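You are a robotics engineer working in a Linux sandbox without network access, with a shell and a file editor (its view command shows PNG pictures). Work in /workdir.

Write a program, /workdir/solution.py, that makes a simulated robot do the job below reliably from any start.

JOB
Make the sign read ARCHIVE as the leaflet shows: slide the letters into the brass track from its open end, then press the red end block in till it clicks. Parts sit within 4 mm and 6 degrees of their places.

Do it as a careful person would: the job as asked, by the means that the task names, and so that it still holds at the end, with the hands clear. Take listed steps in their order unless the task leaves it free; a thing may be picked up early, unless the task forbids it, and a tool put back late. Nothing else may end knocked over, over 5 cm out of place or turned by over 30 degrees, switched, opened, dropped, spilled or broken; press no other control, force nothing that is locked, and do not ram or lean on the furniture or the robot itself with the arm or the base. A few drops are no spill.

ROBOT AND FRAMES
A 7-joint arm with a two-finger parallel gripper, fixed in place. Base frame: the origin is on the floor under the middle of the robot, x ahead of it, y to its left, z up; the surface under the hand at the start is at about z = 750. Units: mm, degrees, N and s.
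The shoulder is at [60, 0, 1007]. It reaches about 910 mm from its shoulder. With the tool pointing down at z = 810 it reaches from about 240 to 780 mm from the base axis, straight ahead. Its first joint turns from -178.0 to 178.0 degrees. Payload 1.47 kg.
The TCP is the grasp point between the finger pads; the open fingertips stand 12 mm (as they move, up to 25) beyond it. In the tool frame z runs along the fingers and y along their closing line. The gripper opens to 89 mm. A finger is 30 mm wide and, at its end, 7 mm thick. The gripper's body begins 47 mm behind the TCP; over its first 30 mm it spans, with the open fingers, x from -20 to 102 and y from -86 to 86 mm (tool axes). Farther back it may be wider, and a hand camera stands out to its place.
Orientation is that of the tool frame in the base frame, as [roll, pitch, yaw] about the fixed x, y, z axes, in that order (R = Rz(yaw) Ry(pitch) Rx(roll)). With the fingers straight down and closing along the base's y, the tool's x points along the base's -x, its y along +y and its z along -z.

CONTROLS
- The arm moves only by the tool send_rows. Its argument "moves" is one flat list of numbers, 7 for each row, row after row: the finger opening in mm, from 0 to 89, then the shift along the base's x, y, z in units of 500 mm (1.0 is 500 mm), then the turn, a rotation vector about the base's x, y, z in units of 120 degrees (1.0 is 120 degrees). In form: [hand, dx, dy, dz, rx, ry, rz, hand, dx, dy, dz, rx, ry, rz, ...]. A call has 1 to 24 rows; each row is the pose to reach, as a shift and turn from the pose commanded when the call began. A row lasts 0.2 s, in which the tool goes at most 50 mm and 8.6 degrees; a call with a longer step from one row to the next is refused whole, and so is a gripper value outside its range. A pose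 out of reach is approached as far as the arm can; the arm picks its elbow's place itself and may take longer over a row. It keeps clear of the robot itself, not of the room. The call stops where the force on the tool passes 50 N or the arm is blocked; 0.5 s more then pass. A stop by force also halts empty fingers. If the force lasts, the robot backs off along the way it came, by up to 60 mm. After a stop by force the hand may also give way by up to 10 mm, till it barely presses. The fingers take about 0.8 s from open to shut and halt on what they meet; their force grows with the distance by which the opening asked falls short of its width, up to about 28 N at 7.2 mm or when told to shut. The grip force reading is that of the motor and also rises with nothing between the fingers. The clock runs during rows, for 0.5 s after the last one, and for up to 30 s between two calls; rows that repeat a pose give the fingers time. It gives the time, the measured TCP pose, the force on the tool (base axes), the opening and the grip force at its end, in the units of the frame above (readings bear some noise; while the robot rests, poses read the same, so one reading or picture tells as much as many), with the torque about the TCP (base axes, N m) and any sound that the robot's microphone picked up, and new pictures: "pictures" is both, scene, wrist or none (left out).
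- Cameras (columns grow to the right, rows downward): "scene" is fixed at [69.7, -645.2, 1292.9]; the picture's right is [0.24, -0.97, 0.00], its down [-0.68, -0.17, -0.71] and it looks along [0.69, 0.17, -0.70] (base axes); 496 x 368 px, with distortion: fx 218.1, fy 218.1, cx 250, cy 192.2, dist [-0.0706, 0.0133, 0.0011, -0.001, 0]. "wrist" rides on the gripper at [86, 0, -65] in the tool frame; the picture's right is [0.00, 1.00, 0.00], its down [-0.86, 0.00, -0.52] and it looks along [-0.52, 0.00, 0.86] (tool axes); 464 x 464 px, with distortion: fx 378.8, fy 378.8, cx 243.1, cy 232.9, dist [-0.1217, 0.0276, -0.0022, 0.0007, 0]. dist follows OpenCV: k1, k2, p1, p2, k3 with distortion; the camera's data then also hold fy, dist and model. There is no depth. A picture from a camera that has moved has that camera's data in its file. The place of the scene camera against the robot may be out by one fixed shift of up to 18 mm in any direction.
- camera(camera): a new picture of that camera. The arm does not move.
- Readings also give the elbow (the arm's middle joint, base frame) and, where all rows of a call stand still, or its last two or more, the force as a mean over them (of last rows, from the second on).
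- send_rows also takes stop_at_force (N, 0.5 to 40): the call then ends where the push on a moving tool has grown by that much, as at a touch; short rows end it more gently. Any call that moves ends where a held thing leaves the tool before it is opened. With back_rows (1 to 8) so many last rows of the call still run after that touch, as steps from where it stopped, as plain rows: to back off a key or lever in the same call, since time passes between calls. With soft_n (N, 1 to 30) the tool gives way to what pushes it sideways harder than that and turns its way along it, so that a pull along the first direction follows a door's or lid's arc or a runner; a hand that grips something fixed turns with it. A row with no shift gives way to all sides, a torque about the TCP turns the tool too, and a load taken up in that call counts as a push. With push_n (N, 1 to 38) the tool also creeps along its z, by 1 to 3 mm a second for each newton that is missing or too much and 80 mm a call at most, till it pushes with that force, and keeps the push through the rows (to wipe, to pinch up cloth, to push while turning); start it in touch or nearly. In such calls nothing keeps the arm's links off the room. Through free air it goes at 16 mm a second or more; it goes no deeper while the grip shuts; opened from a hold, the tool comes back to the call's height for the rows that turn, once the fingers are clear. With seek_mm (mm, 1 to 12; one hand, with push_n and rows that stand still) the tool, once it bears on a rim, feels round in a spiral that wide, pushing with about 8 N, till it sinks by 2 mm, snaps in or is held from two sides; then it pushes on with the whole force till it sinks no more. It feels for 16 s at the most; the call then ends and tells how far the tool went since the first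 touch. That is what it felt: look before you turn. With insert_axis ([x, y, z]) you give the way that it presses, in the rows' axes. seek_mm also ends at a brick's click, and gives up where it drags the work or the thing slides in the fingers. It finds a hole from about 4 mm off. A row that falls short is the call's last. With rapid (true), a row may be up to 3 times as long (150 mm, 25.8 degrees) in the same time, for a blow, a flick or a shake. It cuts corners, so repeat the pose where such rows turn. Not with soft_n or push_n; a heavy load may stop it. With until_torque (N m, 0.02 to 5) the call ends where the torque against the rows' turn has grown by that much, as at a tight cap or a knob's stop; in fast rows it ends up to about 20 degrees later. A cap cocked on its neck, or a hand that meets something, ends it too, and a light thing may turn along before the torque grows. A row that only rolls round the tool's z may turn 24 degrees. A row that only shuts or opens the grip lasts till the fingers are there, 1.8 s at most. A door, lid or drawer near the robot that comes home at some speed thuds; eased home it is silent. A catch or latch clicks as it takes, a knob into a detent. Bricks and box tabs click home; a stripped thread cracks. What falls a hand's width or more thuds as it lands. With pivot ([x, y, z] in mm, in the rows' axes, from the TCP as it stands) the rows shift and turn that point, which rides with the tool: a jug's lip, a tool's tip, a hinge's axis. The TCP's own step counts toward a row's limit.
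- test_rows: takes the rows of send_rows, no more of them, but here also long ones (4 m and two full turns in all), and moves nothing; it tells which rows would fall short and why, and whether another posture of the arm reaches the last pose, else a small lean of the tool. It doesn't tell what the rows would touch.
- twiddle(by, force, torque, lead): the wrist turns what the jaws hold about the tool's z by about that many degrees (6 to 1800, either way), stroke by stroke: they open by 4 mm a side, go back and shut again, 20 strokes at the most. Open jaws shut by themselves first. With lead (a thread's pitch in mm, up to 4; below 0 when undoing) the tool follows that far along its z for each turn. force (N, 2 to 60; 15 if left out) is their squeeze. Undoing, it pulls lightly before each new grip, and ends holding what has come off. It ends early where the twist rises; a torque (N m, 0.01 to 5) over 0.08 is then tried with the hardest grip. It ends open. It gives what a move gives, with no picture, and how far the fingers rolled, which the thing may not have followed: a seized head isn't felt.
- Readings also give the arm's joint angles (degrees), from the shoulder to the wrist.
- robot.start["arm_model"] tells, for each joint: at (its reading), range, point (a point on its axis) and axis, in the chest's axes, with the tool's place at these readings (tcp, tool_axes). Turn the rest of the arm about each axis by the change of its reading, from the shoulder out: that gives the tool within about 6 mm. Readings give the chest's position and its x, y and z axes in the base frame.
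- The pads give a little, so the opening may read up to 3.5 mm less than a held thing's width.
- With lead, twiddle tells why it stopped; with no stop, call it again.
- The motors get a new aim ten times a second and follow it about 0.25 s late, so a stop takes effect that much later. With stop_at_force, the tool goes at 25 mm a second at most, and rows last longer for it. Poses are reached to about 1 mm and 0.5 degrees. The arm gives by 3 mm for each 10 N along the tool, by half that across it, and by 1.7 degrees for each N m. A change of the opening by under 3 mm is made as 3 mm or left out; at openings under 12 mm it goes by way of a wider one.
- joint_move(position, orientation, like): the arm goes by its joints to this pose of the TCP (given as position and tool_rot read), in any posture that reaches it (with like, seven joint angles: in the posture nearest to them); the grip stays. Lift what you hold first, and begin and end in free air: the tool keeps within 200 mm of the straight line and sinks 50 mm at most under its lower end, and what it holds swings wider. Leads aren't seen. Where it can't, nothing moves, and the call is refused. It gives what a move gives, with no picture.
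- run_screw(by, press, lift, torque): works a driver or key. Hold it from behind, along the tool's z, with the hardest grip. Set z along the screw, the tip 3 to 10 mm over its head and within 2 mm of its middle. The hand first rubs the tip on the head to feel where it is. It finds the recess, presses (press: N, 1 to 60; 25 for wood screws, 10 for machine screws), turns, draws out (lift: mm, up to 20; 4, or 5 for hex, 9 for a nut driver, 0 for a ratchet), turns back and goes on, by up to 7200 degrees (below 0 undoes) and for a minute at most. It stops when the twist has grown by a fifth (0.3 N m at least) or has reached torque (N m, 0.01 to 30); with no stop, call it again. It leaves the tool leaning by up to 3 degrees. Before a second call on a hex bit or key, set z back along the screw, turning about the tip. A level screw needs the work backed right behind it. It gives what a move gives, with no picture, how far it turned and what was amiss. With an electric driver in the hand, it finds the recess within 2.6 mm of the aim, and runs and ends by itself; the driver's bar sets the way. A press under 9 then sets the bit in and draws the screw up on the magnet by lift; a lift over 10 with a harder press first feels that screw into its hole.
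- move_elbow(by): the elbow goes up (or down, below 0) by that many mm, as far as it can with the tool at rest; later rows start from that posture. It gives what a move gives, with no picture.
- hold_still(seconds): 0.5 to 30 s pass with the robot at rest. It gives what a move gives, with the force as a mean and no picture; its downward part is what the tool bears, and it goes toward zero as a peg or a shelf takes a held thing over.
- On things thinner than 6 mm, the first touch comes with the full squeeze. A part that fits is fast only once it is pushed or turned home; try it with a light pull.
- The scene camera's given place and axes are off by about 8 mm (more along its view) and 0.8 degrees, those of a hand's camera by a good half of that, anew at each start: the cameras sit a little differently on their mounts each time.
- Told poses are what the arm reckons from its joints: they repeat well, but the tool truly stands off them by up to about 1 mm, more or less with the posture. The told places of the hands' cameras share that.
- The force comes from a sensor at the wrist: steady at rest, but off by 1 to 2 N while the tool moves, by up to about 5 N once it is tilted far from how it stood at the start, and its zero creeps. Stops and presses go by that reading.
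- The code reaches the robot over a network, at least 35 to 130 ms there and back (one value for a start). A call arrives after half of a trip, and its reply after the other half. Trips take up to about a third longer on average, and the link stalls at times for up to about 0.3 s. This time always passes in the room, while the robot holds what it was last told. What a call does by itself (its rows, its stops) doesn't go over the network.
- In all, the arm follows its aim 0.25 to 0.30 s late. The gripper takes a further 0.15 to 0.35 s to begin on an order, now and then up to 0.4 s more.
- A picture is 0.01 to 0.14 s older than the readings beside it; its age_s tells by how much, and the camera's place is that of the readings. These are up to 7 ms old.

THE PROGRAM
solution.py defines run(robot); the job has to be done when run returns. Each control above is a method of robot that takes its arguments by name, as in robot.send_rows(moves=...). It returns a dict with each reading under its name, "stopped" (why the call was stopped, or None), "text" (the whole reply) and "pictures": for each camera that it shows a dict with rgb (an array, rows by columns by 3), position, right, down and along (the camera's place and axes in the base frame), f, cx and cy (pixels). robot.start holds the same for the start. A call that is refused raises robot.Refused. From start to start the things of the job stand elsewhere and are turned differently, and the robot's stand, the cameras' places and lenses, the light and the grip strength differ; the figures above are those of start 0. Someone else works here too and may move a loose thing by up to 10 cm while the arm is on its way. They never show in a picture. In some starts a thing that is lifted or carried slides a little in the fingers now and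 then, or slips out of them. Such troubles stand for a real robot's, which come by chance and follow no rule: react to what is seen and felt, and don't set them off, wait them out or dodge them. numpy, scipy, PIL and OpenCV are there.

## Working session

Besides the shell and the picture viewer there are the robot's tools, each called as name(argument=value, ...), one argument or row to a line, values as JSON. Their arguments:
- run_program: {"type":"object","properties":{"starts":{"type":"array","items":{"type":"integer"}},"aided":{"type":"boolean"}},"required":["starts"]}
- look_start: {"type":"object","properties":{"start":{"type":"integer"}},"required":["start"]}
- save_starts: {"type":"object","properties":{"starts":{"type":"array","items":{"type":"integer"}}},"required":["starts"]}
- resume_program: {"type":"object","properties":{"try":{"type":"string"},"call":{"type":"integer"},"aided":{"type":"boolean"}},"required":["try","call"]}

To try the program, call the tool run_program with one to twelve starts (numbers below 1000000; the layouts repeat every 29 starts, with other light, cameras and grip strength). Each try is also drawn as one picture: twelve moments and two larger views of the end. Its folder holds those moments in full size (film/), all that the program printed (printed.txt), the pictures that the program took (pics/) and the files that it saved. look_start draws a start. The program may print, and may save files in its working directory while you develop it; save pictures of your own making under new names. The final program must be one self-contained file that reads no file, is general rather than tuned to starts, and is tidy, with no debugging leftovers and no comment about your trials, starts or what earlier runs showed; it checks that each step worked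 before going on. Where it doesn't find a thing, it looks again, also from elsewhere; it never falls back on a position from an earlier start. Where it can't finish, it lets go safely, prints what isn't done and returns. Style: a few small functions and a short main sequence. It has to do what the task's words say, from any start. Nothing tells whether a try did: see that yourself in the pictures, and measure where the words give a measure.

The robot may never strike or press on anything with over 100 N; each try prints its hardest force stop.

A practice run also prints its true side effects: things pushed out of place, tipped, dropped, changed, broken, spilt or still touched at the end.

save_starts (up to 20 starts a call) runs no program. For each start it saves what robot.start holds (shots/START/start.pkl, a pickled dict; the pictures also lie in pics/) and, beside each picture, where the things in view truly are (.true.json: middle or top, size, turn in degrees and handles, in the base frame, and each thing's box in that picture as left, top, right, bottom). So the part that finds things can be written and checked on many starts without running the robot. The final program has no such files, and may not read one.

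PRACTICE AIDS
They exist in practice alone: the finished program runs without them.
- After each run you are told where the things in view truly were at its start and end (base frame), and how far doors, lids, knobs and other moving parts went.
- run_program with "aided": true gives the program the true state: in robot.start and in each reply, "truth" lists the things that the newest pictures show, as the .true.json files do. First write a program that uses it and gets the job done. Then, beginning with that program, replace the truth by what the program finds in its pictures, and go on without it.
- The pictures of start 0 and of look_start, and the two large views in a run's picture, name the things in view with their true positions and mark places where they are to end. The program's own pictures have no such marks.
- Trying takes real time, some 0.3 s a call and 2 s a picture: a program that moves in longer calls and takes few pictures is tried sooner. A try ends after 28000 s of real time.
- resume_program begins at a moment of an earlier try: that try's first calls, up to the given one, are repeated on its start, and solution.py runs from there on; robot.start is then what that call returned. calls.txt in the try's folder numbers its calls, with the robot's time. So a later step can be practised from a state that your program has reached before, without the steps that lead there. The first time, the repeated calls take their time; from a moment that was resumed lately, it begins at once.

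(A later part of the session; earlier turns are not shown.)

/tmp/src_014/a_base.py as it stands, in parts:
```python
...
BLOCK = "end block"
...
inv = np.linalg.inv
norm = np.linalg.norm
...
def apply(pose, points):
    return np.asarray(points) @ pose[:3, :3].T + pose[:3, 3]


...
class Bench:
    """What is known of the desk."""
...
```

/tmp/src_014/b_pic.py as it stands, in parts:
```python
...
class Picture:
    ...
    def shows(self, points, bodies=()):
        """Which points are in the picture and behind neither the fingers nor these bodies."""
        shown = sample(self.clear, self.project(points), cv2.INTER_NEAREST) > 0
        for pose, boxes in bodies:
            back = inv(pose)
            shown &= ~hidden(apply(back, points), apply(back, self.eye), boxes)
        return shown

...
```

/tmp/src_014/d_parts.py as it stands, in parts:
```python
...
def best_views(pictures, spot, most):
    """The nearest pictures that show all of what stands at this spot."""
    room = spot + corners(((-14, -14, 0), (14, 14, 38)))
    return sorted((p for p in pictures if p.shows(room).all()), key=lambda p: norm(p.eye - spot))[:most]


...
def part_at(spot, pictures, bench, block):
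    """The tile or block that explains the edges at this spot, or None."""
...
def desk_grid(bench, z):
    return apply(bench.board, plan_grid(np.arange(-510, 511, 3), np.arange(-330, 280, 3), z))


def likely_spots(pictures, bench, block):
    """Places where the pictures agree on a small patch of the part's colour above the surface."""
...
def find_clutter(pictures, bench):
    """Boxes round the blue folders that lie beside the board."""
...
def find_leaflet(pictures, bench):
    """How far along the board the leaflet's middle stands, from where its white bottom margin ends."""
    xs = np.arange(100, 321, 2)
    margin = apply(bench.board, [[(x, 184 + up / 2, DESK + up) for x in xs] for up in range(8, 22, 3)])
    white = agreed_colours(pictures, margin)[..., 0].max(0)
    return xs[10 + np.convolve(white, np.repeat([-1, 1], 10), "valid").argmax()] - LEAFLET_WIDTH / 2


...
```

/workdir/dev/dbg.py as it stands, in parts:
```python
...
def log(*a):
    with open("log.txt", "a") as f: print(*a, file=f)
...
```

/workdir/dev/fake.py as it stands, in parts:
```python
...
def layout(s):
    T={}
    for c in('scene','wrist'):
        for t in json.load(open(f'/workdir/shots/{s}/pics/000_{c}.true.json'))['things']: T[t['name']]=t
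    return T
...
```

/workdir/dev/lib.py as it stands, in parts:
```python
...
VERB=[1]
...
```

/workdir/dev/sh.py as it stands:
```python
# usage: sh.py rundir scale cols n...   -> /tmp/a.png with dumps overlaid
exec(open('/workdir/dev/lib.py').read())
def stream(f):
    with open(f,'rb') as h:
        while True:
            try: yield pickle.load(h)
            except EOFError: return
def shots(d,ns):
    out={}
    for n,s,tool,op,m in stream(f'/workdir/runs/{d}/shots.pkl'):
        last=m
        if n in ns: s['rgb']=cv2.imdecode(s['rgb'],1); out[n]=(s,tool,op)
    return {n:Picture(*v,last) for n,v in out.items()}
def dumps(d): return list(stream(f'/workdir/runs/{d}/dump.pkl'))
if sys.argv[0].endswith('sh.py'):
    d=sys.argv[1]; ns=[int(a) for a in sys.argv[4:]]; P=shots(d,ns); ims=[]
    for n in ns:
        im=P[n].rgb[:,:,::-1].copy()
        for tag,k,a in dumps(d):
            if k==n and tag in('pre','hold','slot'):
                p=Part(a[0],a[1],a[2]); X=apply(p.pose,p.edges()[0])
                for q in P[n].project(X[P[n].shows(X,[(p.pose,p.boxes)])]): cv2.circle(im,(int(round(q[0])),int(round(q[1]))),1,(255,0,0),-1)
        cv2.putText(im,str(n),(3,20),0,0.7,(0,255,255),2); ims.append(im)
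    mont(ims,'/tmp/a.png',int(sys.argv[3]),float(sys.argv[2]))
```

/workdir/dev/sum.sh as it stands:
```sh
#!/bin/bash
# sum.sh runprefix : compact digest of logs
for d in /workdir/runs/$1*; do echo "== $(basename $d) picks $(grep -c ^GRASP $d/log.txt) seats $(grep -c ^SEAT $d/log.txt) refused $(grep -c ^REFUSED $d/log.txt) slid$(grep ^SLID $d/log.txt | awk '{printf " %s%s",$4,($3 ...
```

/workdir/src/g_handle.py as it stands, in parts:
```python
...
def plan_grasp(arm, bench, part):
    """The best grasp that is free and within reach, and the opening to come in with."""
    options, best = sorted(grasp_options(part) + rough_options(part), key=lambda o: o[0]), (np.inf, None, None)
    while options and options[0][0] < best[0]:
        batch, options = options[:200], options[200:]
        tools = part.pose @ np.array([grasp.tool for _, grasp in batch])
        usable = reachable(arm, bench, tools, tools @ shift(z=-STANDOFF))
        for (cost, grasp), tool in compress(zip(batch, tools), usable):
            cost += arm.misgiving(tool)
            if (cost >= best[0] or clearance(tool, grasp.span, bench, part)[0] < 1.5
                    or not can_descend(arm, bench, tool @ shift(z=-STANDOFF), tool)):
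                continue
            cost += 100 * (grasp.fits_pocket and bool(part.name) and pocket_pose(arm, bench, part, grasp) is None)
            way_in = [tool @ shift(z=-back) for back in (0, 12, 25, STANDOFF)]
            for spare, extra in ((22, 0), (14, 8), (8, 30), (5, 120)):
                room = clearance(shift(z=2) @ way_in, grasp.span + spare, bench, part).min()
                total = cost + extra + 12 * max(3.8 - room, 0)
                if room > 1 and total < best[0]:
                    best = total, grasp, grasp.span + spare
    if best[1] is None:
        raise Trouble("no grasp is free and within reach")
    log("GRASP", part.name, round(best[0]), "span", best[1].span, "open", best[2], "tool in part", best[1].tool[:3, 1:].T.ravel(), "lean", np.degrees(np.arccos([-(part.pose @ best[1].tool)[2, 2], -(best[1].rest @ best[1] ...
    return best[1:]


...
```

```bash
cd /workdir; cp -r src /tmp/src_014; dev/sum.sh 014; for d in runs/014*; do echo == $d; grep -B1 ^TROUBLE $d/log.txt | grep -v '^--' | cut -c1-330; done
```

```text
== 014_start17 picks 14 seats 8 refused 3 slid 0.4 1.3 1.0 0.5 0.4 0.5 1.0 | put -0.48 3.67 -0.19 -1.95 | PRESSED True [-3.58  5.16 20.5 ] -0.100000000 heard: thud, thud  heard: snap 
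== 014_start28 picks 10 seats 8 refused 0 slid 1.1 1.0 0.6 1.4 0.8 0.7 1.1 | put 0.08 | PRESSED True [-2.47  6.42 24.05] 0.0 heard: thud  heard: snap 
== 014_start35 picks 17 seats 8 refused 0 slid 0.8 1.8 1.7 1.5 1.9 1.2 1.2 | put 0.18 0.81 -0.1 | PRESSED True [-2.76  6.36 27.53] 0.0 heard: thud heard: thud  heard: snap 
== 014_start42 picks 16 seats 11 refused 1 slid 1.3 1.5 1.0 0.7 1.1 1.2 0.8 | put 0.28 -2.87 | PRESSED True [-1.25  5.43 23.56] 0.3999999999 heard: thud heard: thud  heard: thud  heard: thud  heard: snap 
== 014_start49 picks 13 seats 8 refused 1 slid 0.6 0.8 0.1 0.3 0.2 0.4 0.4 | put 1.31 0.3 0.75 0.58 -1.69 | PRESSED True [-2.91  5.25 31.28] -0.299999999 heard: snap 
== 014_start52 picks 12 seats 8 refused 0 slid 0.6 0.6 0.5 0.6 0.7 0.6 0.4 | put 0.24 0.43 -3.06 -2.15 | PRESSED True [-1.28  5.32 24.29] 0.3000000000 heard: snap 
== runs/014_start17
swing [-49. -10.   0. 131.   0.  59.  -3.] dq 17.0 t720.6 p[313.8, -330.3, 943.5] r[-180.0, 1.2, -66.3] F[-0.6, -0.2, -0.2] g22.9/0.0 heard: thud, thud | stopped: the held thing left the tool; the commanded pose is now the measured one
TROUBLE end block the arm was stopped on its way
PARTS [('N', 31, [544, -361, 782], 1.0), ('F', 22, [371, -534, 783], 1.0)]
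TROUBLE end block the part is not in sight
PRE [0.04 0.01 0.01] -25 [0.13 0.06 0.  ] [0. 0. 0.]
TROUBLE end block the part is not where it was
== runs/014_start28
swing [-62.  -7.   0. 127.   0.  59. -17.] dq 19.0 t608.8 p[236.6, -397.1, 941.7] r[180.0, 2.2, -68.8] F[0.6, 1.3, 0.3] g22.8/0.0 heard: thud | stopped: the held thing left the tool; the commanded pose is now the measured one
TROUBLE end block the arm was stopped on its way
== runs/014_start35
swing [ -70.   30.   -0.   88.    0.   62. -115.] dq 66.0 t204.4 p[250.2, -609.6, 898.5] r[-179.9, -0.2, -25.0] F[0.3, -0.4, 0.2] g2.7/0.2 stopped: the held thing left the tool; the commanded pose is now the measured one
TROUBLE R the arm was stopped on its way
swing [ -70.   30.   -0.   88.    0.   62. -115.] dq 20.0 t492.2 p[255.0, -580.5, 894.8] r[179.8, 0.0, 23.3] F[0.0, 0.3, -0.4] g3.7/0.0 stopped: the held thing left the tool; the commanded pose is now the measured one
TROUBLE H the arm was stopped on its way
send [ 0.   0.  40.2 -0.  -0.  -0. ] 3 {} t771.7 p[151.8, -475.9, 895.4] r[180.0, 0.1, -59.9] F[0.1, -0.2, -0.3] g4.4/0.2 heard: thud
TROUBLE V the part is not in the fingers
PARTS [('N', 31, [509, -467, 782], 1.0), ('E', 24, [589, -364, 781], 1.0), ('F', 22, [336, -639, 782], 1.0), ('end block', 32, [309, -712, 770], -0.2)]
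TROUBLE V the part is not in sight
send [ 0.   0.  39.5 -0.   0.  -0. ] 3 {} t966.5 p[151.5, -481.9, 894.8] r[-180.0, 0.3, 124.3] F[0.4, -0.4, 0.1] g3.1/0.1 stopped in row 3: the held thing left the tool; the commanded pose is now the measured one
TROUBLE V the part is not in the fingers
swing [ -87.   11.   -0.  115.   20.   60. -118.] dq 77.0 t1221.7 p[254.1, -655.4, 895.3] r[179.6, -18.2, -42.4] F[0.1, 1.8, 0.1] g0.0/20.6 heard: thud | stopped: the held thing left the tool; the commanded pose is now the measured one
TROUBLE end block the arm was stopped on its way
pic 234
TROUBLE end block the part is not in the fingers
== runs/014_start42
send [ 0.   0.  39.5  0.   0.   0. ] 3 {} t291.0 p[110.2, -701.6, 895.3] r[179.6, 0.2, -23.0] F[0.4, 0.1, 0.1] g5.7/1.5 heard: thud
TROUBLE H the part is not in the fingers
PARTS [('V', 30, [395, -362, 782], 1.0), ('E', 24, [535, -260, 770], 1.0), ('N', 31, [439, -468, 783], 1.0), ('F', 22, [266, -641, 782], 1.0), ('end block', 32, [171, -779, 758], -0.2), ('I', 15, [328, -522, 783], 1.0)]
TROUBLE H the part is not in sight
swing [-89.   4.  -1. 125.   6.  48. -63.] dq 21.0 t487.5 p[84.8, -552.8, 913.3] r[179.3, -3.4, -6.9] F[-0.5, -1.7, 0.7] g18.9/0.0 heard: thud | stopped: the held thing left the tool; the commanded pose is now the measured one
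TROUBLE H the arm was stopped on its way
pic 133
TROUBLE H the part is not in the fingers
swing [ -76.   26.   -0.   94.    0.   60. -122.] dq 10.0 t855.1 p[181.5, -572.8, 895.6] r[180.0, 0.1, 33.6] F[0.8, 0.0, 0.0] g3.6/0.0 heard: thud | stopped: the held thing left the tool; the commanded pose is now the measured one
TROUBLE H the arm was stopped on its way
swing [-95.  22.  -0.  99.   9.  71. -99.] dq 94.0 t1205.4 p[100.8, -682.5, 895.3] r[-168.5, -10.7, -92.1] F[-2.1, 1.0, 0.3] g14.7/0.0 heard: thud | stopped: the held thing left the tool; the commanded pose is now the measured one
TROUBLE end block the arm was stopped on its way
pic 233
TROUBLE end block the part is not in the fingers
== runs/014_start49
== runs/014_start52
```

```bash
cd /workdir; for d in runs/014_start35 runs/014_start42 runs/014_start28 runs/014_start17; do echo == $d; awk '/^GRASP/{g=$0; n=0; printf "\n%s\n   ", substr(g,1,150); on=1; next} on&&/^(send|swing)/{match($0,/ t[0-9.]+ /); t=substr($0,RSTART+2,RLENGTH-3); match($0,/ g[0-9.]+\/[0-9.]+/); gg=substr($0,RSTART+2,RLENGTH-2); split(gg,a,"/"); if(a[2]>5) seen=1; if(seen&&n<7){printf "%s:%s@%s ", substr($1,1,2),gg,t; n++}} /^(TROUBLE|SEAT|PUT)/{if(on)printf "%s",$1; on=0; seen=0}' $d/log.txt | sed 's/tool in part//; s/  */ /g'; done 2>&1 | cut -c1-170 | head -110
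```

```text
== runs/014_start35

GRASP A 29 span 12 open 34 [ 0. 1. 0. 0. 0. -1. -0. 0. 43.] lean [1. 0. 0.]
 se:11.9/23.5@122.6 se:11.9/23.3@124.2 se:11.9/23.3@125.8 se:11.9/23.2@127.0 sw:11.9/23.5@128.6 se:11.9/23.6@131.0 se:11.9/23.7@133.8 SEAT
GRASP R 31 span 12 open 34 [ 0. 1. 0. 0. 0. -1. -3. 0. 42.] lean [0. 0. 0.]
 se:11.9/23.6@195.2 se:11.9/23.2@196.8 se:11.9/23.4@198.4 se:11.9/23.4@199.6 sw:2.7/0.2@204.4 TROUBLE
GRASP R 29 span 12 open 34 [ 0. 1. 0. 0. 0. -1. -0. 0. 43.] lean [0. 0. 0.]
 se:11.9/21.8@292.8 se:11.9/21.3@294.4 se:11.9/21.6@295.9 se:11.9/21.8@297.2 sw:11.9/21.6@299.6 se:11.9/22.1@301.8 se:11.9/22.0@304.6 SEAT
GRASP C 175 span 12 open 34 [ 0. 1. 0. -0.94 0. -0.34 18.71 0. 30. ] lean [20. 70. 0.]
 se:11.9/20.9@360.2 se:11.9/21.2@361.8 se:11.9/21.2@363.4 se:11.9/21.5@364.8 sw:11.9/21.0@368.3 sw:11.9/20.8@372.3 se:11.9/20.7@376.7 PUT
GRASP C 29 span 12 open 34 [ 0. 1. 0. 0. 0. -1. -0. 0. 43.] lean [0. 0. 0.]
 se:11.9/20.9@421.8 se:11.9/21.4@423.3 se:11.9/20.7@424.9 se:11.9/20.9@426.1 sw:11.9/20.7@428.4 se:11.9/20.7@430.8 se:11.9/20.7@433.6 SEAT
GRASP H 29 span 12 open 34 [ 0. 1. 0. 0. 0. -1. -0. 0. 43.] lean [0. 0. 0.]
 se:11.9/20.7@485.0 se:11.9/20.8@486.6 se:11.9/21.0@488.2 se:11.9/20.8@489.4 sw:3.7/0.0@492.2 TROUBLE
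GRASP H 29 span 12 open 34 [ 0. 1. 0. 0. 0. -1. -0. 0. 43.] lean [0. 0. 0.]
 se:11.9/24.1@581.6 se:11.9/23.9@583.2 se:11.9/23.9@584.8 se:11.9/24.3@586.0 sw:11.9/24.3@587.4 se:11.9/23.4@589.7 se:11.9/24.0@592.5 SEAT
GRASP I 29 span 12 open 34 [ 0. 1. 0. 0. 0. -1. -0. 0. 43.] lean [1. 0. 0.]
 se:11.9/20.8@642.9 se:11.9/21.5@644.5 se:11.9/21.1@646.1 se:11.9/20.8@647.3 sw:11.9/21.1@649.1 se:11.9/21.4@651.2 se:11.9/21.1@654.0 SEAT
GRASP None 193 span 30 open 52 [-1. 0. 0. -0. -0.94 -0.34 0. 24.34 28.86] lean [25. 70. 0.]
 se:29.9/22.6@704.2 se:29.9/22.0@705.8 se:29.9/21.9@707.4 se:29.9/22.5@708.8 sw:29.9/22.8@711.7 sw:29.9/22.4@715.6 se:29.9/23.0@720.0 PUT
GRASP V 29 span 12 open 34 [ 0. 1. 0. 0. 0. -1. -0. 0. 43.] lean [0. 0. 0.]
 se:11.9/20.7@767.3 se:11.9/20.9@768.9 se:11.9/20.9@770.5 se:4.4/0.2@771.7 TROUBLE
GRASP V 29 span 12 open 34 [ 0. -1. 0. 0. 0. -1. -0. 0. 43.] lean [0. 0. 0.]
 se:11.9/21.8@962.0 se:11.9/22.3@963.6 se:11.9/22.1@965.2 se:3.1/0.1@966.5 TROUBLE
GRASP V 32 span 12 open 34 [ 0. -1. 0. 0. 0. -1. 3. 0. 36.] lean [1. 0. 0.]
 se:11.9/22.7@1091.0 se:11.9/22.3@1092.6 se:11.9/22.7@1094.2 se:11.9/22.4@1095.4 sw:11.9/22.5@1098.6 se:11.9/22.5@1101.0 se:11.9/22.2@1104.2 SEAT
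GRASP E 29 span 12 open 34 [ 0. -1. 0. 0. 0. -1. -0. 0. 43.] lean [0. 0. 0.]
 se:11.9/22.1@1151.8 se:11.9/22.7@1153.4 se:11.9/22.4@1155.0 se:11.9/22.2@1156.2 sw:11.9/22.5@1158.7 se:11.9/22.5@1161.0 se:11.9/22.6@1163.8 SEAT
GRASP end block 287 span 26.485870374484982 open 48.48587037448498 [-0.01 -0.18 -0.98 -0.31 -0.93 0.17 7.74 23.26 7.34] lean [ 18. 18
 se:25.2/28.2@1215.6 se:25.2/28.1@1217.2 se:25.2/28.0@1218.8 se:25.2/28.0@1220.0 sw:0.0/20.6@1221.7 TROUBLE
GRASP end block 256 span 18.270249176083567 open 40.27024917608357 [ -0.01 -1. 0.03 0.98 -0. 0.2 -20.63 0.26 7.78] lean 
 se:18.4/28.0@1303.3 se:18.4/27.6@1304.9 se:18.4/27.4@1306.5 se:18.4/27.7@1307.7 sw:18.4/27.8@1309.9 se:18.4/27.3@1313.9 se:18.4/28.3@1315.9 PUT
GRASP end block 198 span 11.0 open 33.0 [ 0. -1. 0. 0.94 0. -0.34 -21.22 0. 32.49] lean [31. 70. 0.]
 se:11.9/27.7@1360.7 se:11.9/27.8@1362.3 se:11.9/28.0@1363.9 se:11.9/27.8@1365.3 sw:11.9/27.9@1367.7 sw:11.9/27.7@1371.7 se:0.7/0.1@1376.0 TROUBLE
GRASP end block 30 span 11.0 open 33.0 [ 0. 1. 0. 0. 0. -1. -0. 0. 38.95] lean [1. 0. 0.]
 se:11.9/24.8@1514.2 se:11.9/25.8@1515.8 se:11.9/24.9@1517.4 se:11.9/25.0@1518.6 sw:11.9/25.6@1519.8 se:11.9/24.8@1522.1 se:11.9/24.9@1525.1 SEAT== runs/014_start42

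GRASP A 29 span 12 open 34 [ 0. 1. 0. 0. 0. -1. -0. 0. 43.] lean [1. 0. 0.]
 se:12.0/24.1@89.1 se:12.0/23.9@90.7 se:12.0/24.2@92.3 se:12.0/23.9@93.5 sw:12.0/24.1@95.5 se:12.0/24.5@98.0 se:12.0/24.1@101.0 SEAT
GRASP R 29 span 12 open 34 [ 0. -1. 0. 0. 0. -1. -0. 0. 43.] lean [0. 0. 0.]
 se:12.0/21.4@155.9 se:12.0/22.0@157.5 se:12.0/21.6@159.1 se:12.0/21.8@160.3 sw:12.0/22.0@162.2 se:12.0/22.2@164.6 se:12.0/22.4@167.4 SEAT
GRASP C 29 span 12 open 34 [ 0. 1. 0. 0. 0. -1. -0. 0. 43.] lean [0. 0. 0.]
 se:12.0/23.0@223.4 se:12.0/23.0@225.0 se:12.0/23.4@226.5 se:12.0/23.3@227.7 sw:12.0/23.2@229.4 se:12.0/23.6@231.8 se:12.0/23.1@234.6 SEAT
GRASP H 29 span 12 open 34 [ 0. 1. 0. 0. 0. -1. -0. 0. 43.] lean [0. 0. 0.]
 se:12.0/21.4@286.6 se:12.0/21.7@288.2 se:12.0/21.3@289.8 se:5.7/1.5@291.0 TROUBLE
GRASP H 250 span 28 open 50 [ -1. 0. 0. 0. 1. 0. -0. -21.91 20. ] lean [ 3. 5. 95.]
 se:27.9/23.2@480.7 se:27.9/23.4@482.3 se:27.9/23.6@483.9 se:27.9/23.5@485.2 sw:18.9/0.0@487.5 TROUBLE
GRASP H 193 span 28 open 50 [ 1. -0. 0. 0. 0.94 -0.34 -0. -24.35 28.86] lean [25. 70. 0.]
 se:27.9/22.4@609.2 se:27.9/22.6@610.7 se:27.9/22.2@612.3 se:27.9/22.5@613.7 sw:27.9/22.3@616.8 sw:27.9/22.9@621.5 se:18.9/0.1@625.4 TROUBLE
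GRASP None 193 span 28 open 50 [-1. 0. 0. -0. -0.94 -0.34 0. 24.35 28.86] lean [25. 70. 0.]
 se:27.9/22.9@785.9 se:27.9/23.8@787.5 se:27.9/23.1@789.1 se:27.9/24.0@790.5 sw:27.9/23.1@792.8 sw:27.9/23.2@797.3 se:27.9/22.7@801.7 PUT
GRASP H 29 span 12 open 34 [ 0. 1. 0. 0. 0. -1. -0. 0. 43.] lean [0. 0. 0.]
 se:12.0/20.5@848.1 se:12.0/21.1@849.6 se:12.0/21.3@851.2 se:12.0/21.1@852.4 sw:3.6/0.0@855.1 TROUBLE
GRASP H 29 span 12 open 34 [ 0. 1. 0. 0. 0. -1. -0. 0. 43.] lean [0. 0. 0.]
 se:12.0/20.3@928.6 se:12.0/20.4@930.2 se:12.0/20.5@931.8 se:12.0/20.1@933.0 sw:12.0/20.4@934.1 se:12.0/20.2@936.3 se:12.0/20.5@939.1 SEAT
GRASP I 33 span 12 open 34 [ 0. 1. 0. -0.17 0. -0.98 4.51 0. 45.61] lean [10. 10. 0.]
 se:12.0/23.8@994.8 se:12.0/24.8@996.4 se:12.0/24.1@998.0 se:12.0/24.1@999.0 sw:12.0/24.2@1000.1 se:12.0/24.0@1002.5 se:12.0/24.2@1005.3 SEAT
GRASP V 29 span 12 open 34 [ 0. 1. 0. 0. 0. -1. -0. 0. 43.] lean [0. 0. 0.]
 se:12.0/22.1@1056.0 se:12.0/21.9@1057.6 se:12.0/22.0@1059.3 se:12.0/21.9@1060.5 sw:12.0/22.3@1065.3 se:12.0/21.6@1067.7 se:12.0/21.7@1070.8 SEAT
GRASP E 29 span 12 open 34 [ 0. 1. 0. 0. 0. -1. -0. 0. 43.] lean [1. 0. 0.]
 se:12.0/21.2@1136.8 se:12.0/21.4@1138.3 se:12.0/21.8@1139.9 se:12.0/21.4@1141.1 sw:12.0/21.8@1143.9 se:12.0/21.5@1147.0 se:12.0/20.9@1149.8 SEAT
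GRASP end block 271 span 24 open 46 [ 0. 0. 1. 0.17 -0.98 0. -1.55 26.06 12. ] lean [ 17. 15. 101.]
 se:24.0/23.0@1198.2 se:24.0/22.7@1199.8 se:24.0/22.8@1201.4 se:24.0/21.9@1202.7 sw:14.7/0.0@1205.4 TROUBLE
GRASP end block 195 span 32 open 54 [-1. 0. 0. -0. -1. -0. 0. 23.71 15. ] lean [10. 66. 24.]
 se:32.1/22.6@1281.0 se:32.1/23.0@1282.5 se:32.1/22.8@1284.1 se:32.1/23.2@1285.5 sw:32.1/22.7@1288.6 sw:32.1/22.3@1293.2 se:22.8/0.0@1295.9 TROUBLE
GRASP end block 195 span 32 open 54 [-1. 0. 0. -0. -1. -0. 0. 23.71 15. ] lean [11. 66. 24.]
 se:32.1/23.8@1437.1 se:32.1/23.9@1438.6 se:32.1/23.5@1440.2 se:32.1/23.7@1441.6 sw:32.1/23.5@1444.7 sw:32.1/23.2@1448.3 se:32.1/23.9@1452.7 PUT
GRASP end block 30 span 11.0 open 33.0 [ 0. 1. 0. 0. 0. -1. -0. 0. 38.95] lean [2. 0. 0.]
 se:12.0/27.7@1500.5 se:12.0/28.0@1502.1 se:12.0/27.4@1503.7 se:12.0/27.9@1504.8 sw:12.0/28.1@1507.3 se:12.0/27.5@1509.7 se:12.0/28.0@1512.6 SEAT== runs/014_start28

GRASP A 29 span 12 open 34 [ 0. -1. 0. 0. 0. -1. -0. 0. 43.] lean [1. 0. 0.]
 se:11.9/24.5@97.0 se:11.9/24.9@98.6 se:11.9/24.4@100.1 se:11.9/24.9@101.3 sw:11.9/24.7@103.3 se:11.9/24.4@105.5 se:11.9/24.6@108.3 SEAT
GRASP R 29 span 12 open 34 [ 0. 1. 0. 0. 0. -1. -0. 0. 43.] lean [0. 0. 0.]
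 se:11.9/21.4@166.3 se:11.9/21.6@167.9 se:11.9/21.4@169.5 se:11.9/21.5@170.7 sw:11.9/21.3@171.9 se:11.9/21.1@174.1 se:11.9/21.2@176.8 SEAT
GRASP C 29 span 12 open 34 [ 0. -1. 0. 0. 0. -1. -0. 0. 43.] lean [1. 0. 0.]
 se:11.9/23.1@230.3 se:11.9/23.4@231.9 se:11.9/22.3@233.4 se:11.9/23.8@234.6 sw:11.9/23.9@236.9 se:11.9/23.4@239.2 se:11.9/23.6@241.9 SEAT
GRASP H 29 span 12 open 34 [ 0. 1. 0. 0. 0. -1. -0. 0. 43.] lean [1. 0. 0.]
 se:11.9/21.3@297.0 se:11.9/21.4@298.6 se:11.9/21.2@300.2 se:11.9/21.6@301.4 sw:11.9/22.1@303.2 se:11.9/21.2@305.3 se:11.9/21.6@308.1 SEAT
GRASP I 29 span 12 open 34 [ 0. 1. 0. 0. 0. -1. -0. 0. 43.] lean [0. 0. 0.]
 se:11.9/19.6@357.3 se:11.9/19.6@358.9 se:11.9/20.1@360.5 se:11.9/20.0@361.6 sw:11.9/20.0@365.0 se:11.9/19.9@367.2 se:11.9/20.0@369.9 SEAT
GRASP V 29 span 12 open 34 [ 0. 1. 0. 0. 0. -1. -0. 0. 43.] lean [0. 0. 0.]
 se:11.9/25.1@418.8 se:11.9/25.4@420.4 se:11.9/24.7@422.0 se:11.9/25.1@423.2 sw:11.9/25.3@427.1 se:11.9/25.1@429.4 se:11.9/25.4@432.2 SEAT
GRASP E 29 span 12 open 34 [ 0. 1. 0. 0. 0. -1. -0. 0. 43.] lean [0. 0. 0.]
 se:11.9/22.5@482.4 se:11.9/22.4@484.0 se:11.9/22.6@485.5 se:11.9/22.4@486.7 sw:11.9/22.3@491.8 se:11.9/22.4@494.1 se:11.9/22.3@496.9 SEAT
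GRASP end block 260 span 32 open 54 [-1. 0. 0. -0. -0.87 0.5 0. 21. -7.05] lean [ 19. 19. 101.]
 se:32.0/22.5@545.0 se:32.0/22.7@546.7 se:32.0/23.2@548.3 se:32.0/22.3@549.7 sw:32.0/23.1@553.7 se:32.0/22.9@557.9 se:32.0/22.9@560.7 PUT
GRASP end block 197 span 32 open 54 [-1. 0. 0. -0. -1. -0. 0. 24.71 15. ] lean [14. 66. 24.]
 se:32.0/22.8@601.8 se:32.0/22.5@603.4 se:32.0/22.7@604.9 se:32.0/22.8@606.3 sw:22.8/0.0@608.8 TROUBLE
GRASP end block 30 span 11.0 open 33.0 [ 0. 1. 0. 0. 0. -1. -0. 0. 38.95] lean [1. 0. 0.]
 se:11.9/24.5@677.3 se:11.9/24.8@678.8 se:11.9/24.9@680.4 se:11.9/24.5@681.6 sw:11.9/24.7@684.6 se:11.9/25.1@686.8 se:11.9/24.4@689.8 SEAT== runs/014_start17

GRASP A 29 span 12 open 34 [ 0. 1. 0. 0. 0. -1. -0. 0. 43.] lean [0. 0. 0.]
 se:12.0/24.7@130.2 se:12.0/24.9@131.8 se:12.0/24.3@133.4 se:12.0/24.4@134.7 sw:12.0/24.5@137.8 se:12.0/24.8@140.2 se:12.0/24.1@143.2 SEAT
GRASP R 29 span 12 open 34 [ 0. 1. 0. 0. 0. -1. -0. 0. 43.] lean [0. 0. 0.]
 se:12.0/25.2@199.9 se:12.0/25.0@201.5 se:12.0/25.2@203.1 se:12.0/24.9@204.4 sw:12.0/25.0@206.3 se:12.0/24.5@208.8 se:12.0/25.1@211.6 SEAT
GRASP C 29 span 12 open 34 [ 0. 1. 0. 0. 0. -1. -0. 0. 43.] lean [0. 0. 0.]
 se:12.0/21.0@262.9 se:12.0/21.1@264.6 se:12.0/21.1@266.2 se:12.0/21.1@267.4 sw:12.0/21.2@268.8 se:12.0/21.3@271.1 se:12.0/20.8@273.9 SEAT
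GRASP H 29 span 12 open 34 [ 0. 1. 0. 0. 0. -1. -0. 0. 43.] lean [1. 0. 0.]
 se:12.0/24.0@326.3 se:12.0/23.6@327.9 se:12.0/23.8@329.6 se:12.0/23.9@330.8 sw:12.0/23.7@333.4 se:12.0/23.9@335.9 se:12.0/23.7@338.7 SEAT
GRASP I 29 span 12 open 34 [ 0. 1. 0. 0. 0. -1. -0. 0. 43.] lean [0. 0. 0.]
 se:12.0/21.2@388.3 se:12.0/21.3@390.0 se:12.0/20.7@391.6 se:12.0/21.2@392.8 sw:12.0/21.5@394.0 se:12.0/20.9@396.2 se:12.0/20.6@399.0 SEAT
GRASP V 29 span 12 open 34 [ 0. 1. 0. 0. 0. -1. -0. 0. 43.] lean [0. 0. 0.]
 se:12.0/24.0@451.1 se:12.0/24.8@452.7 se:12.0/24.6@454.3 se:12.0/24.0@455.6 sw:12.0/24.8@460.2 se:12.0/24.2@462.7 se:12.0/24.6@465.6 SEAT
GRASP E 251 span 12 open 34 [ 0. 1. 0. -1. 0. -0. 20. 0. 23.] lean [ 0. 0. 90.]
 se:12.0/22.7@516.4 se:12.0/23.0@518.1 se:12.0/22.4@519.7 se:12.0/23.3@521.1 sw:12.0/23.1@525.5 se:12.0/23.0@529.7 se:12.0/22.7@532.6 PUT
GRASP E 84 span 12 open 34 [ 0. -1. -0. -0.5 0. -0.87 17.2 0. 37.78] lean [60. 30. 0.]
 se:12.0/23.4@583.0 se:12.0/22.9@584.5 se:12.0/23.4@586.1 se:12.0/22.9@587.7 sw:12.0/23.4@591.4 sw:12.0/23.1@593.3 se:12.0/23.6@595.5 SEAT
GRASP end block 377 span 38.53389159182214 open 60.53389159182214 [ 0.68 0.14 0.72 0.41 -0.88 -0.22 -5.69 26.92 10.2 ] lean [ 36. 36.
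 se:25.5/28.1@649.4 se:25.2/27.5@651.0 se:25.2/27.7@652.6 se:25.2/27.6@654.1 sw:23.9/28.1@658.2 se:23.9/28.2@662.2 se:23.9/28.0@664.3 PUT
GRASP end block 197 span 32 open 54 [-1. 0. 0. -0. -1. -0. 0. 23.71 15. ] lean [12. 66. 24.]
```

```bash
cd /workdir/dev; cat > t21.py <<'E'
# after each stock-take: truth of loose parts that differ from the previous stock-take, and whether found
import sys; A=sys.argv[1:]; sys.argv=['x']
exec(open('sh.py').read())
import ast
for d in sorted(glob.glob(f'/workdir/runs/{A[0]}*')):
    d=d.split('/')[-1]; D=dumps(d); T={}; prev={}
    L=open(f'/workdir/runs/{d}/log.txt').read().split('\n'); found=[]; on=False
    for l in L:
        if l.startswith('SIGN'): on=True
        if on and l.startswith('PARTS'): found.append(ast.literal_eval(l[6:])); on=False
    i=0
    for t,k,a in D:
        if t=='truth':
            for x in a[0]: T[x['name']]=x
        if t=='stock':
            B=a[1]
            for n,x in T.items():
                nm=BLOCK if n==BLOCK else n.split()[1].upper() if n.startswith('letter') else None
                if not nm or nm in a[3]: continue
                c=np.array(x['centre']); f=min(found[i],key=lambda p:norm(c-p[2])); e=norm(c-f[2])
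                if e>3 or (i and norm(c-prev.get(n,0))>2): print(d[4:],'pic',k,nm,apply(inv(B),c).round(),'tilt',x['tilt'],'yaw',(x['yaw']+135)%360,'MISSED' if e>15 else f'{f[0]} err {e:.0f}')
                prev[n]=c
            i+=1
E
python3 t21.py 014
```

```text
start17 pic 80 end block [ -56. -279.  758.] tilt 102 yaw 40.0 MISSED
start17 pic 167 end block [ 234. -201.  762.] tilt 0 yaw 233.0 MISSED
start28 pic 73 end block [ 73. -78. 762.] tilt 0 yaw 108.0 end block err 1
start35 pic 54 R [182.  11. 782.] tilt 0 yaw 278.0 R err 0
start35 pic 88 H [157.  -1. 782.] tilt 0 yaw 330.0 H err 0
start35 pic 122 V [ 155. -144.  770.] tilt 0 yaw 259.0 MISSED
start35 pic 199 V [ 152. -148.  770.] tilt 0 yaw 260.0 V err 1
start35 pic 225 end block [201.  56. 777.] tilt 101 yaw 123.0 end block err 0
start35 pic 225 N [-110.   97.  782.] tilt 0 yaw 0.0 MISSED
start35 pic 272 end block [ 156. -141.  762.] tilt 0 yaw 357.0 end block err 1
start42 pic 54 H [316.  39. 766.] tilt 67 yaw 291.0 MISSED
start42 pic 92 H [316.  39. 766.] tilt 67 yaw 291.0 H err 7
start42 pic 131 H [257. -95. 758.] tilt 95 yaw 195.0 H err 1
start42 pic 171 H [ 237. -165.  758.] tilt 95 yaw 200.0 None err 1
start42 pic 199 H [157. -22. 782.] tilt 0 yaw 340.0 H err 1
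start42 pic 231 end block [305. -18. 758.] tilt 102 yaw 96.0 end block err 1
start42 pic 271 end block [ 247. -233.  758.] tilt 102 yaw 199.0 end block err 1
```

```bash
cd /workdir/dev; cat > t22.py <<'E'
import sys; A=sys.argv[1:]; sys.argv=['x']
exec(open('sh.py').read())
VERB[0]=0
def stock(d,pic):
    D=dumps(d); tag,k,(n,B,T,pl)=[x for x in D if x[0]=='stock' and x[1]==pic][0]
    pics=list(shots(d,range(k-n+1,k+1)).values()); b=Bench(B,T,placed=pl); b.leaflet=find_leaflet(pics,b); b.clutter=find_clutter(pics,b); return pics,b
if A:
  ims=[]
  for d,pic,c,blk in (('014_start17',80,(-56,-279,750),1),('014_start17',167,(234,-201,750),1),('014_start35',122,(155,-144,750),0),('014_start35',225,(-110,97,762),0),('014_start42',54,(316,39,750),0)):
    pics,b=stock(d,pic); w=apply(b.board,c); sp=likely_spots(pics,b,bool(blk)); ds=norm((sp-w)[:,:2],axis=1) if len(sp) else np.array([999])
    print(d,c,'views',len(best_views(pics,w,30)),'spots',len(sp),'nearest',ds.argmin(),ds.min().round())
    VERB[0]=1
    if ds.min()<30: part_at(sp[ds.argmin()],pics,b,bool(blk))
    VERB[0]=0
  g=desk_grid(b,770); cnt=sum(p.shows(g) for p in pics)[::-1]
  for r,y in zip(cnt[::12,::14],np.arange(279,-331,-36)): print(f'{y:5d}',''.join(f'{min(v,9)}' for v in r))
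E
python3 t22.py 1; awk '/^pic 80$/,/^pic 170$/' ../runs/014_start17/log.txt | grep -v "^pic\|^swing\|^send\|^cand.*None" | cut -c1-200 | head -30
```

```text
014_start17 (-56, -279, 750) views 0 spots 3 nearest 1 27.0
014_start17 (234, -201, 750) views 1 spots 1 nearest 0 3.0
014_start35 (155, -144, 750) views 1 spots 30 nearest 0 2.0
014_start35 (-110, 97, 762) views 6 spots 30 nearest 6 2.0
cand [-108.   97.  782.] None 26.2 up [ 0.01 -0.01  1.  ] fit [0.73 0.28 0.49] 166 6 pale 0.90 [(0.51, 'H'), (0.6, 'N')]
014_start42 (316, 39, 750) views 6 spots 30 nearest 0 4.0
cand [318.  39. 760.] None 29.8 up [ 0.08  0.99 -0.09] fit [0.31 0.27 0.64] 95 6 pale 1.00 [(0.45, 'N'), (0.57, 'H')]
  279 0122224333253434555443322
  243 0123322442225533564445212
  207 0112334443343545764455222
  171 0114544465553568876775324
  135 1435589899997899999987444
   99 1345689999998989999977543
   63 1245689999998889999977542
   27 1345679999998899999966442
   -9 1344679999998899999866432
  -45 1334578999898898988756422
  -81 1334577799978897888655322
 -117 1324576689767686775654222
 -153 1112344356464444433333100
 -189 0001222232222322322332000
 -225 0001111332123311331112200
 -261 0000000001000000001000010
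 -297 0000000000000000000000000
SIGN [0.65 0.47 0.  ] [-0.39  0.07  0.  ] [0.   0.   0.06]
cand [-93.  -0. 804.] A 29 up [-0.04 -0.02  1.  ] fit [0.84 0.5  0.61] 44 4 pale 0.87 [(0.32, 'R'), (0.79, 'A')]
cand [-111.   97.  782.] N 31 up [0.01 0.01 1.  ] fit [0.75 0.43 0.59] 234 6 pale 0.83 [(0.54, 'H'), (0.92, 'N')]
cand [134.  97. 783.] F 22 up [-0.01  0.01  1.  ] fit [0.75 0.49 0.47] 183 6 pale 0.90 [(0.56, 'E'), (0.89, 'F')]
cand [-456.  125.  763.] end block 32 up [-0.01 -0.01 -1.  ] fit [0.52 0.18 0.15] 11 2 pale 0.73 
cand [-422.   82.  762.] end block 32 up [-0.01  0.07 -1.  ] fit [0.52 0.14 0.24] 13 2 pale 0.72 
PARTS [('N', 31, [544, -361, 782], 1.0), ('F', 22, [371, -534, 783], 1.0)]
TROUBLE end block the part is not in sight
STEP end block 56.358875093
SIGN [0.67 0.46 0.  ] [-0.49  0.25  0.  ] [0.   0.   0.12]
cand [-111.   97.  782.] N 31 up [-0.01  0.02  1.  ] fit [0.73 0.56 0.55] 265 6 pale 0.78 [(0.54, 'H'), (0.94, 'N')]
cand [-94.  -1. 804.] A 29 up [-0.02 -0.03  1.  ] fit [0.77 0.54 0.51] 54 6 pale 0.86 [(0.38, 'R'), (0.73, 'A')]
cand [-13.  -2. 808.] H 28 up [-0.07 -0.08  0.99] fit [0.56 0.31 0.3 ] 68 6 pale 0.88 [(0.37, 'N'), (0.69, 'H')]
cand [134.  97. 782.] F 22 up [-0.02  0.02  1.  ] fit [0.73 0.56 0.45] 195 6 pale 0.90 [(0.66, 'E'), (0.95, 'F')]
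cand [ -56. -279.  758.] end block 32 up [-0.01  0.98 -0.19] fit [0.62 0.4  0.44] 47 2 pale 0.30 
cand [-425.  133.  761.] end block 32 up [ 0.   -0.01 -1.  ] fit [0.36 0.2  0.09] -9 3 pale 0.80 
PARTS [('N', 31, [544, -360, 782], 1.0), ('F', 22, [371, -534, 782], 1.0), ('end block', 32, [239, -133, 758], -0.2)]
GRASP end block 251 span 32 open 54 tool in part [-1.    0.    0.   -0.   -0.94  0.34  0.   24.16  3.21] lean [  9.   9. 101.]
PRE [0.71 0.28 0.78] 37 [ 0.67  1.25 -0.11] [-0.01 -0.03  0.04]
HOLD True [0.62 0.35 0.6 ] 0.86 [-0.29  0.47  2.27] -0.8
HOLD False [0.43 0.41 0.5 ] 0.68 [0.13 0.32 0.39] 0.2
PUT [-0.04  0.1  -0.19]
cand [ 301. -150.  758.] end block 32 up [-0.01  0.98 -0.2 ] fit [0.75 0.58 0.72] 125 3 pale 0.35 
STEP end block 76.231761175
GRASP end block 196 span 32 open 54 tool in part [-1.    0.    0.   -0.   -1.   -0.    0.   23.71 15.  ] lean [11. 66. 24.]
PRE [0.71 0.53 0.7 ] 42 [-0.35  1.05 -0.07] [-0.09  0.07  0.45]
REFUSED it found no way there; nothing moved [-76.   2. -17. 128.  15.  46. 107.] [-114.   34.    0.   98.   49.   96. -142.] [  57.89 -479.42  895.  ]
ROUTE [np.int64(1), 0]
HOLD True [0.74 0.55 0.7 ] 1.05 [-3.18  0.34  1.22] 0.8
HOLD False [0.33 0.29 0.57] 0.55 [-0.05  0.17 -0.29] -0.2
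```

```bash
cd /workdir/dev; awk '/^pic 143$/,/^pic 215$/' ../runs/014_start17/log.txt | grep -v "^pic\|^swing\|^send\|^cand.*None\|^cand.* [A-Z] " | cut -c1-200 | head -14; cat > t23.py <<'E'
import sys; A=sys.argv[1:]; sys.argv=['x','none']
exec(open('fake.py').read()); exec(open('sh.py').read())
for d in sorted(sum((glob.glob(f'/workdir/runs/{a}*') for a in A),[])):
    d=d.split('/')[-1]; s=int(d.split('start')[1]); T0=layout(s%29); done=set()
    G=[]; pic=0
    for l in open(f'/workdir/runs/{d}/log.txt'):
        if l.startswith('pic'): pic=int(l.split()[1])
    for t,k,a in dumps(d):
        if t=='pre': done.add(min((n for n in T0 if 'tile' in n or n==BLOCK),key=lambda n:norm(T0[n]['centre']-a[0][:3,3])))
        if t=='truth':
            for x in a[0]:
                n=x['name']; T0.setdefault(n,x)
                if n not in done and norm(np.subtract(x['centre'],T0[n]['centre']))>2.5: print(d,k,n,T0[n]['centre'],x['centre'],T0[n].get('yaw'),x.get('yaw')); T0[n]=x
E
python3 t23.py 013 014
```

```text
SIGN [0.65 0.52 0.  ] [-0.43  0.08  0.  ] [0.   0.   0.11]
PARTS [('F', 22, [371, -534, 783], 1.0), (None, 28, [543, -361, 782], 1.0)]
ROUTE [np.int64(1), 0]
cand [ 305. -170.  762.] end block 32 up [-0.  0. -1.] fit [0.02 0.02 0.03] -67 3 pale 0.65 
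cand [ 235. -202.  761.] end block 32 up [0.01 0.01 1.  ] fit [0.76 0.72 0.5 ] 144 3 pale 0.31 
PARTS [('F', 22, [371, -534, 783], 1.0), ('N', 31, [544, -360, 782], 1.0), ('end block', 32, [88, -393, 761], 1.0)]
GRASP end block 30 span 11.0 open 33.0 tool in part [ 0.    1.    0.    0.    0.   -1.   -0.    0.   38.95] lean [1. 0. 0.]
PRE [0.81 0.77 0.49] 46 [-0.3  -0.01 -0.05] [ 0.06  0.02 -0.3 ]
HOLD False [0.1  0.58 0.12] 0.69 [-0.31 -0.56  0.32] -0.5
HOLD True [0.38 0.66 0.52] 0.87 [-0.96  1.48  1.28] -0.4
HOLD True [0.24 0.62 0.56] 0.89 [-0.03 -0.29  0.23] -0.3
TRACK [0.66 0.72 0.  ] [89.69 -0.68  0.  ] [ 0.    0.   -0.14]
SEAT (0, 0) [-0.22 -0.01  0.86] [0.7 1.7 0.9]
PRESSED True [-3.58  5.16 20.5 ] -0.10000000000002274
014_start28 40 document envelope [503.0, -903.0, 935.0] [520.0, -919.0, 930.0] -133.0 -133.0
014_start28 49 document envelope [520.0, -919.0, 930.0] [503.0, -903.0, 935.0] -133.0 -133.0
014_start35 95 document envelope [538.0, -938.0, 935.0] [555.0, -955.0, 930.0] -133.0 -133.0
014_start35 183 document envelope [555.0, -955.0, 930.0] [538.0, -938.0, 935.0] -133.0 -133.0
014_start35 198 document envelope [538.0, -938.0, 935.0] [555.0, -955.0, 930.0] -133.0 -133.0
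```

```bash
cd /workdir/dev; awk '/^PUT.*-1.95/,/^TROUBLE/' ../runs/014_start17/log.txt | grep -v "^cand.*None\|^cand.* [A-Z] " | cut -c1-190 | head -30; python3 - <<'E'
import sys; sys.argv=['x']
exec(open('sh.py').read())
for t,k,a in dumps('014_start17'):
    if t=='truth' and 138<k<150: print(k,[(x['centre'],x['tilt'],x['yaw']) for x in a[0] if x['name']==BLOCK])
E
```

```text
PUT [ 0.18  0.42 -1.95]
send [0. 0. 0. 0. 0. 0.] 3 {} t1005.9 p[58.4, -478.6, 778.6] r[-179.7, -65.2, 9.7] F[-0.3, -0.6, 0.2] g48.1/0.1 mean force: [-0.26, -0.63, 0.29]
send [-44.7  -7.9  21.   -0.   -0.   -0. ] 7 {} t1008.0 p[13.6, -486.3, 799.0] r[-179.7, -65.2, 9.7] F[-0.4, -0.9, 0.0] g48.1/0.0 
send [ 0.  0. 96. -0. -0. -0.] 5 {} t1009.6 p[14.1, -486.3, 895.4] r[-179.7, -65.1, 9.6] F[-0.7, -0.6, -0.1] g48.1/0.1 
send [0. 0. 0. 0. 0. 0.] 3 {} t1011.6 p[14.1, -486.4, 895.3] r[-179.7, -65.2, 9.7] F[-0.7, -0.6, 0.0] g88.9/0.1 mean force: [-0.68, -0.61, -0.03]
swing [-49. -10.   0. 131.   0.  59.  -3.] dq 2.0 t1015.2 p[333.6, -306.4, 950.2] r[179.9, 0.0, -45.0] F[-0.8, -0.6, 0.0] g88.9/0.1 
swing [ -81.    1.   -0.  130.   -9.   47. -110.] dq 6.0 t1018.2 p[110.7, -453.5, 894.9] r[-179.8, 7.0, 34.8] F[-0.6, -0.6, 0.1] g88.9/0.1 
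ROUTE [np.int64(1), 0]
send [  0.2   0.4 -15.2  -0.2  -0.1   0.2] 5 {'stop_at_force': 6} t1019.8 p[111.1, -453.0, 880.1] r[-179.9, 7.1, 35.3] F[-0.8, -0.5, 0.1] g88.9/0.0 
pic 126
send [ 0.   0.  14.9 -0.  -0.  -0. ] 2 {} t1021.0 p[111.1, -452.6, 895.2] r[-179.9, 7.1, 35.3] F[-0.6, -0.6, 0.0] g88.9/0.1 
swing [-95.   4.  -0. 126.   9.  50.  94.] dq 8.0 t1025.8 p[40.7, -465.3, 895.0] r[-179.9, 7.0, 164.8] F[-0.6, -0.4, -0.2] g88.9/0.0 
send [ -0.2  -0.3 -15.3   0.1  -0.    0.2] 5 {'stop_at_force': 6} t1027.4 p[40.5, -465.5, 879.5] r[180.0, 7.0, 164.9] F[-0.8, -0.7, 0.1] g88.9/0.1 
pic 127
send [ 0.   0.  15.5  0.  -0.  -0. ] 2 {} t1028.7 p[40.5, -465.9, 895.4] r[179.8, 6.9, 165.3] F[-0.5, -0.7, -0.3] g88.9/0.0 
swing [-87.  18.   1. 105.  -1.  64.  -6.] dq 2.0 t1031.5 p[86.1, -515.2, 895.6] r[180.0, 6.9, -79.8] F[-0.7, -0.6, -0.2] g88.9/0.0 
send [ -0.7   0.6 -15.9   0.1   0.   -0.2] 5 {'stop_at_force': 6} t1033.1 p[85.2, -514.3, 879.7] r[179.9, 6.9, -79.9] F[-0.7, -0.5, 0.3] g88.9/0.1 
pic 128
cand [ 306. -155.  762.] end block 32 up [-0.01  0.02  1.  ] fit [0.78 0.69 0.41] 124 3 pale 0.37 
STEP end block 78.339949048
GRASP end block 30 span 11.0 open 33.0 tool in part [ 0.    1.    0.    0.    0.   -1.   -0.    0.   38.95] lean [1. 0. 0.]
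send [ 0.   0.  15.3  0.  -0.   0. ] 2 {} t1034.8 p[85.2, -514.1, 895.0] r[-180.0, 7.0, -80.4] F[-0.4, -0.7, -0.1] g88.9/0.1 
swing [-89.   6.   0. 123.  -2.  51.  -7.] dq 3.0 t1036.0 p[71.7, -475.1, 895.1] r[178.7, -0.4, -80.0] F[-0.7, -0.5, 0.4] g88.9/0.0 
send [0. 0. 0. 0. 0. 0.] 3 {} t1038.4 p[71.9, -475.5, 895.4] r[178.7, -0.3, -80.0] F[-0.9, -0.3, 0.3] g32.8/0.1 mean force: [-0.77, -0.35, 0.27]
send [  0.1  -0.1 -56.6  -0.1   0.1  -0.1] 13 {'stop_at_force': 6} t1041.6 p[71.9, -476.1, 838.5] r[178.7, -0.3, -80.0] F[-0.9, -0.6, 0.3] g32.8/0.1 
pic 129
PRE [0.04 0.01 0.01] -25 [0.13 0.06 0.  ] [0. 0. 0.]
TROUBLE end block the part is not where it was
139 [([89.0, -393.0, 762.0], 0, 98.0)]
140 [([89.0, -393.0, 762.0], 0, 98.0)]
141 [([89.0, -393.0, 762.0], 0, 98.0)]
142 [([89.0, -393.0, 762.0], 0, 98.0)]
143 [([89.0, -393.0, 762.0], 0, 98.0)]
144 [([89.0, -393.0, 762.0], 0, 98.0)]
145 [([89.0, -393.0, 762.0], 0, 98.0)]
146 [([89.0, -393.0, 762.0], 0, 98.0)]
147 [([89.0, -393.0, 762.0], 0, 98.0)]
148 [([89.0, -393.0, 762.0], 0, 98.0)]
149 [([89.0, -393.0, 762.0], 0, 98.0)]
```

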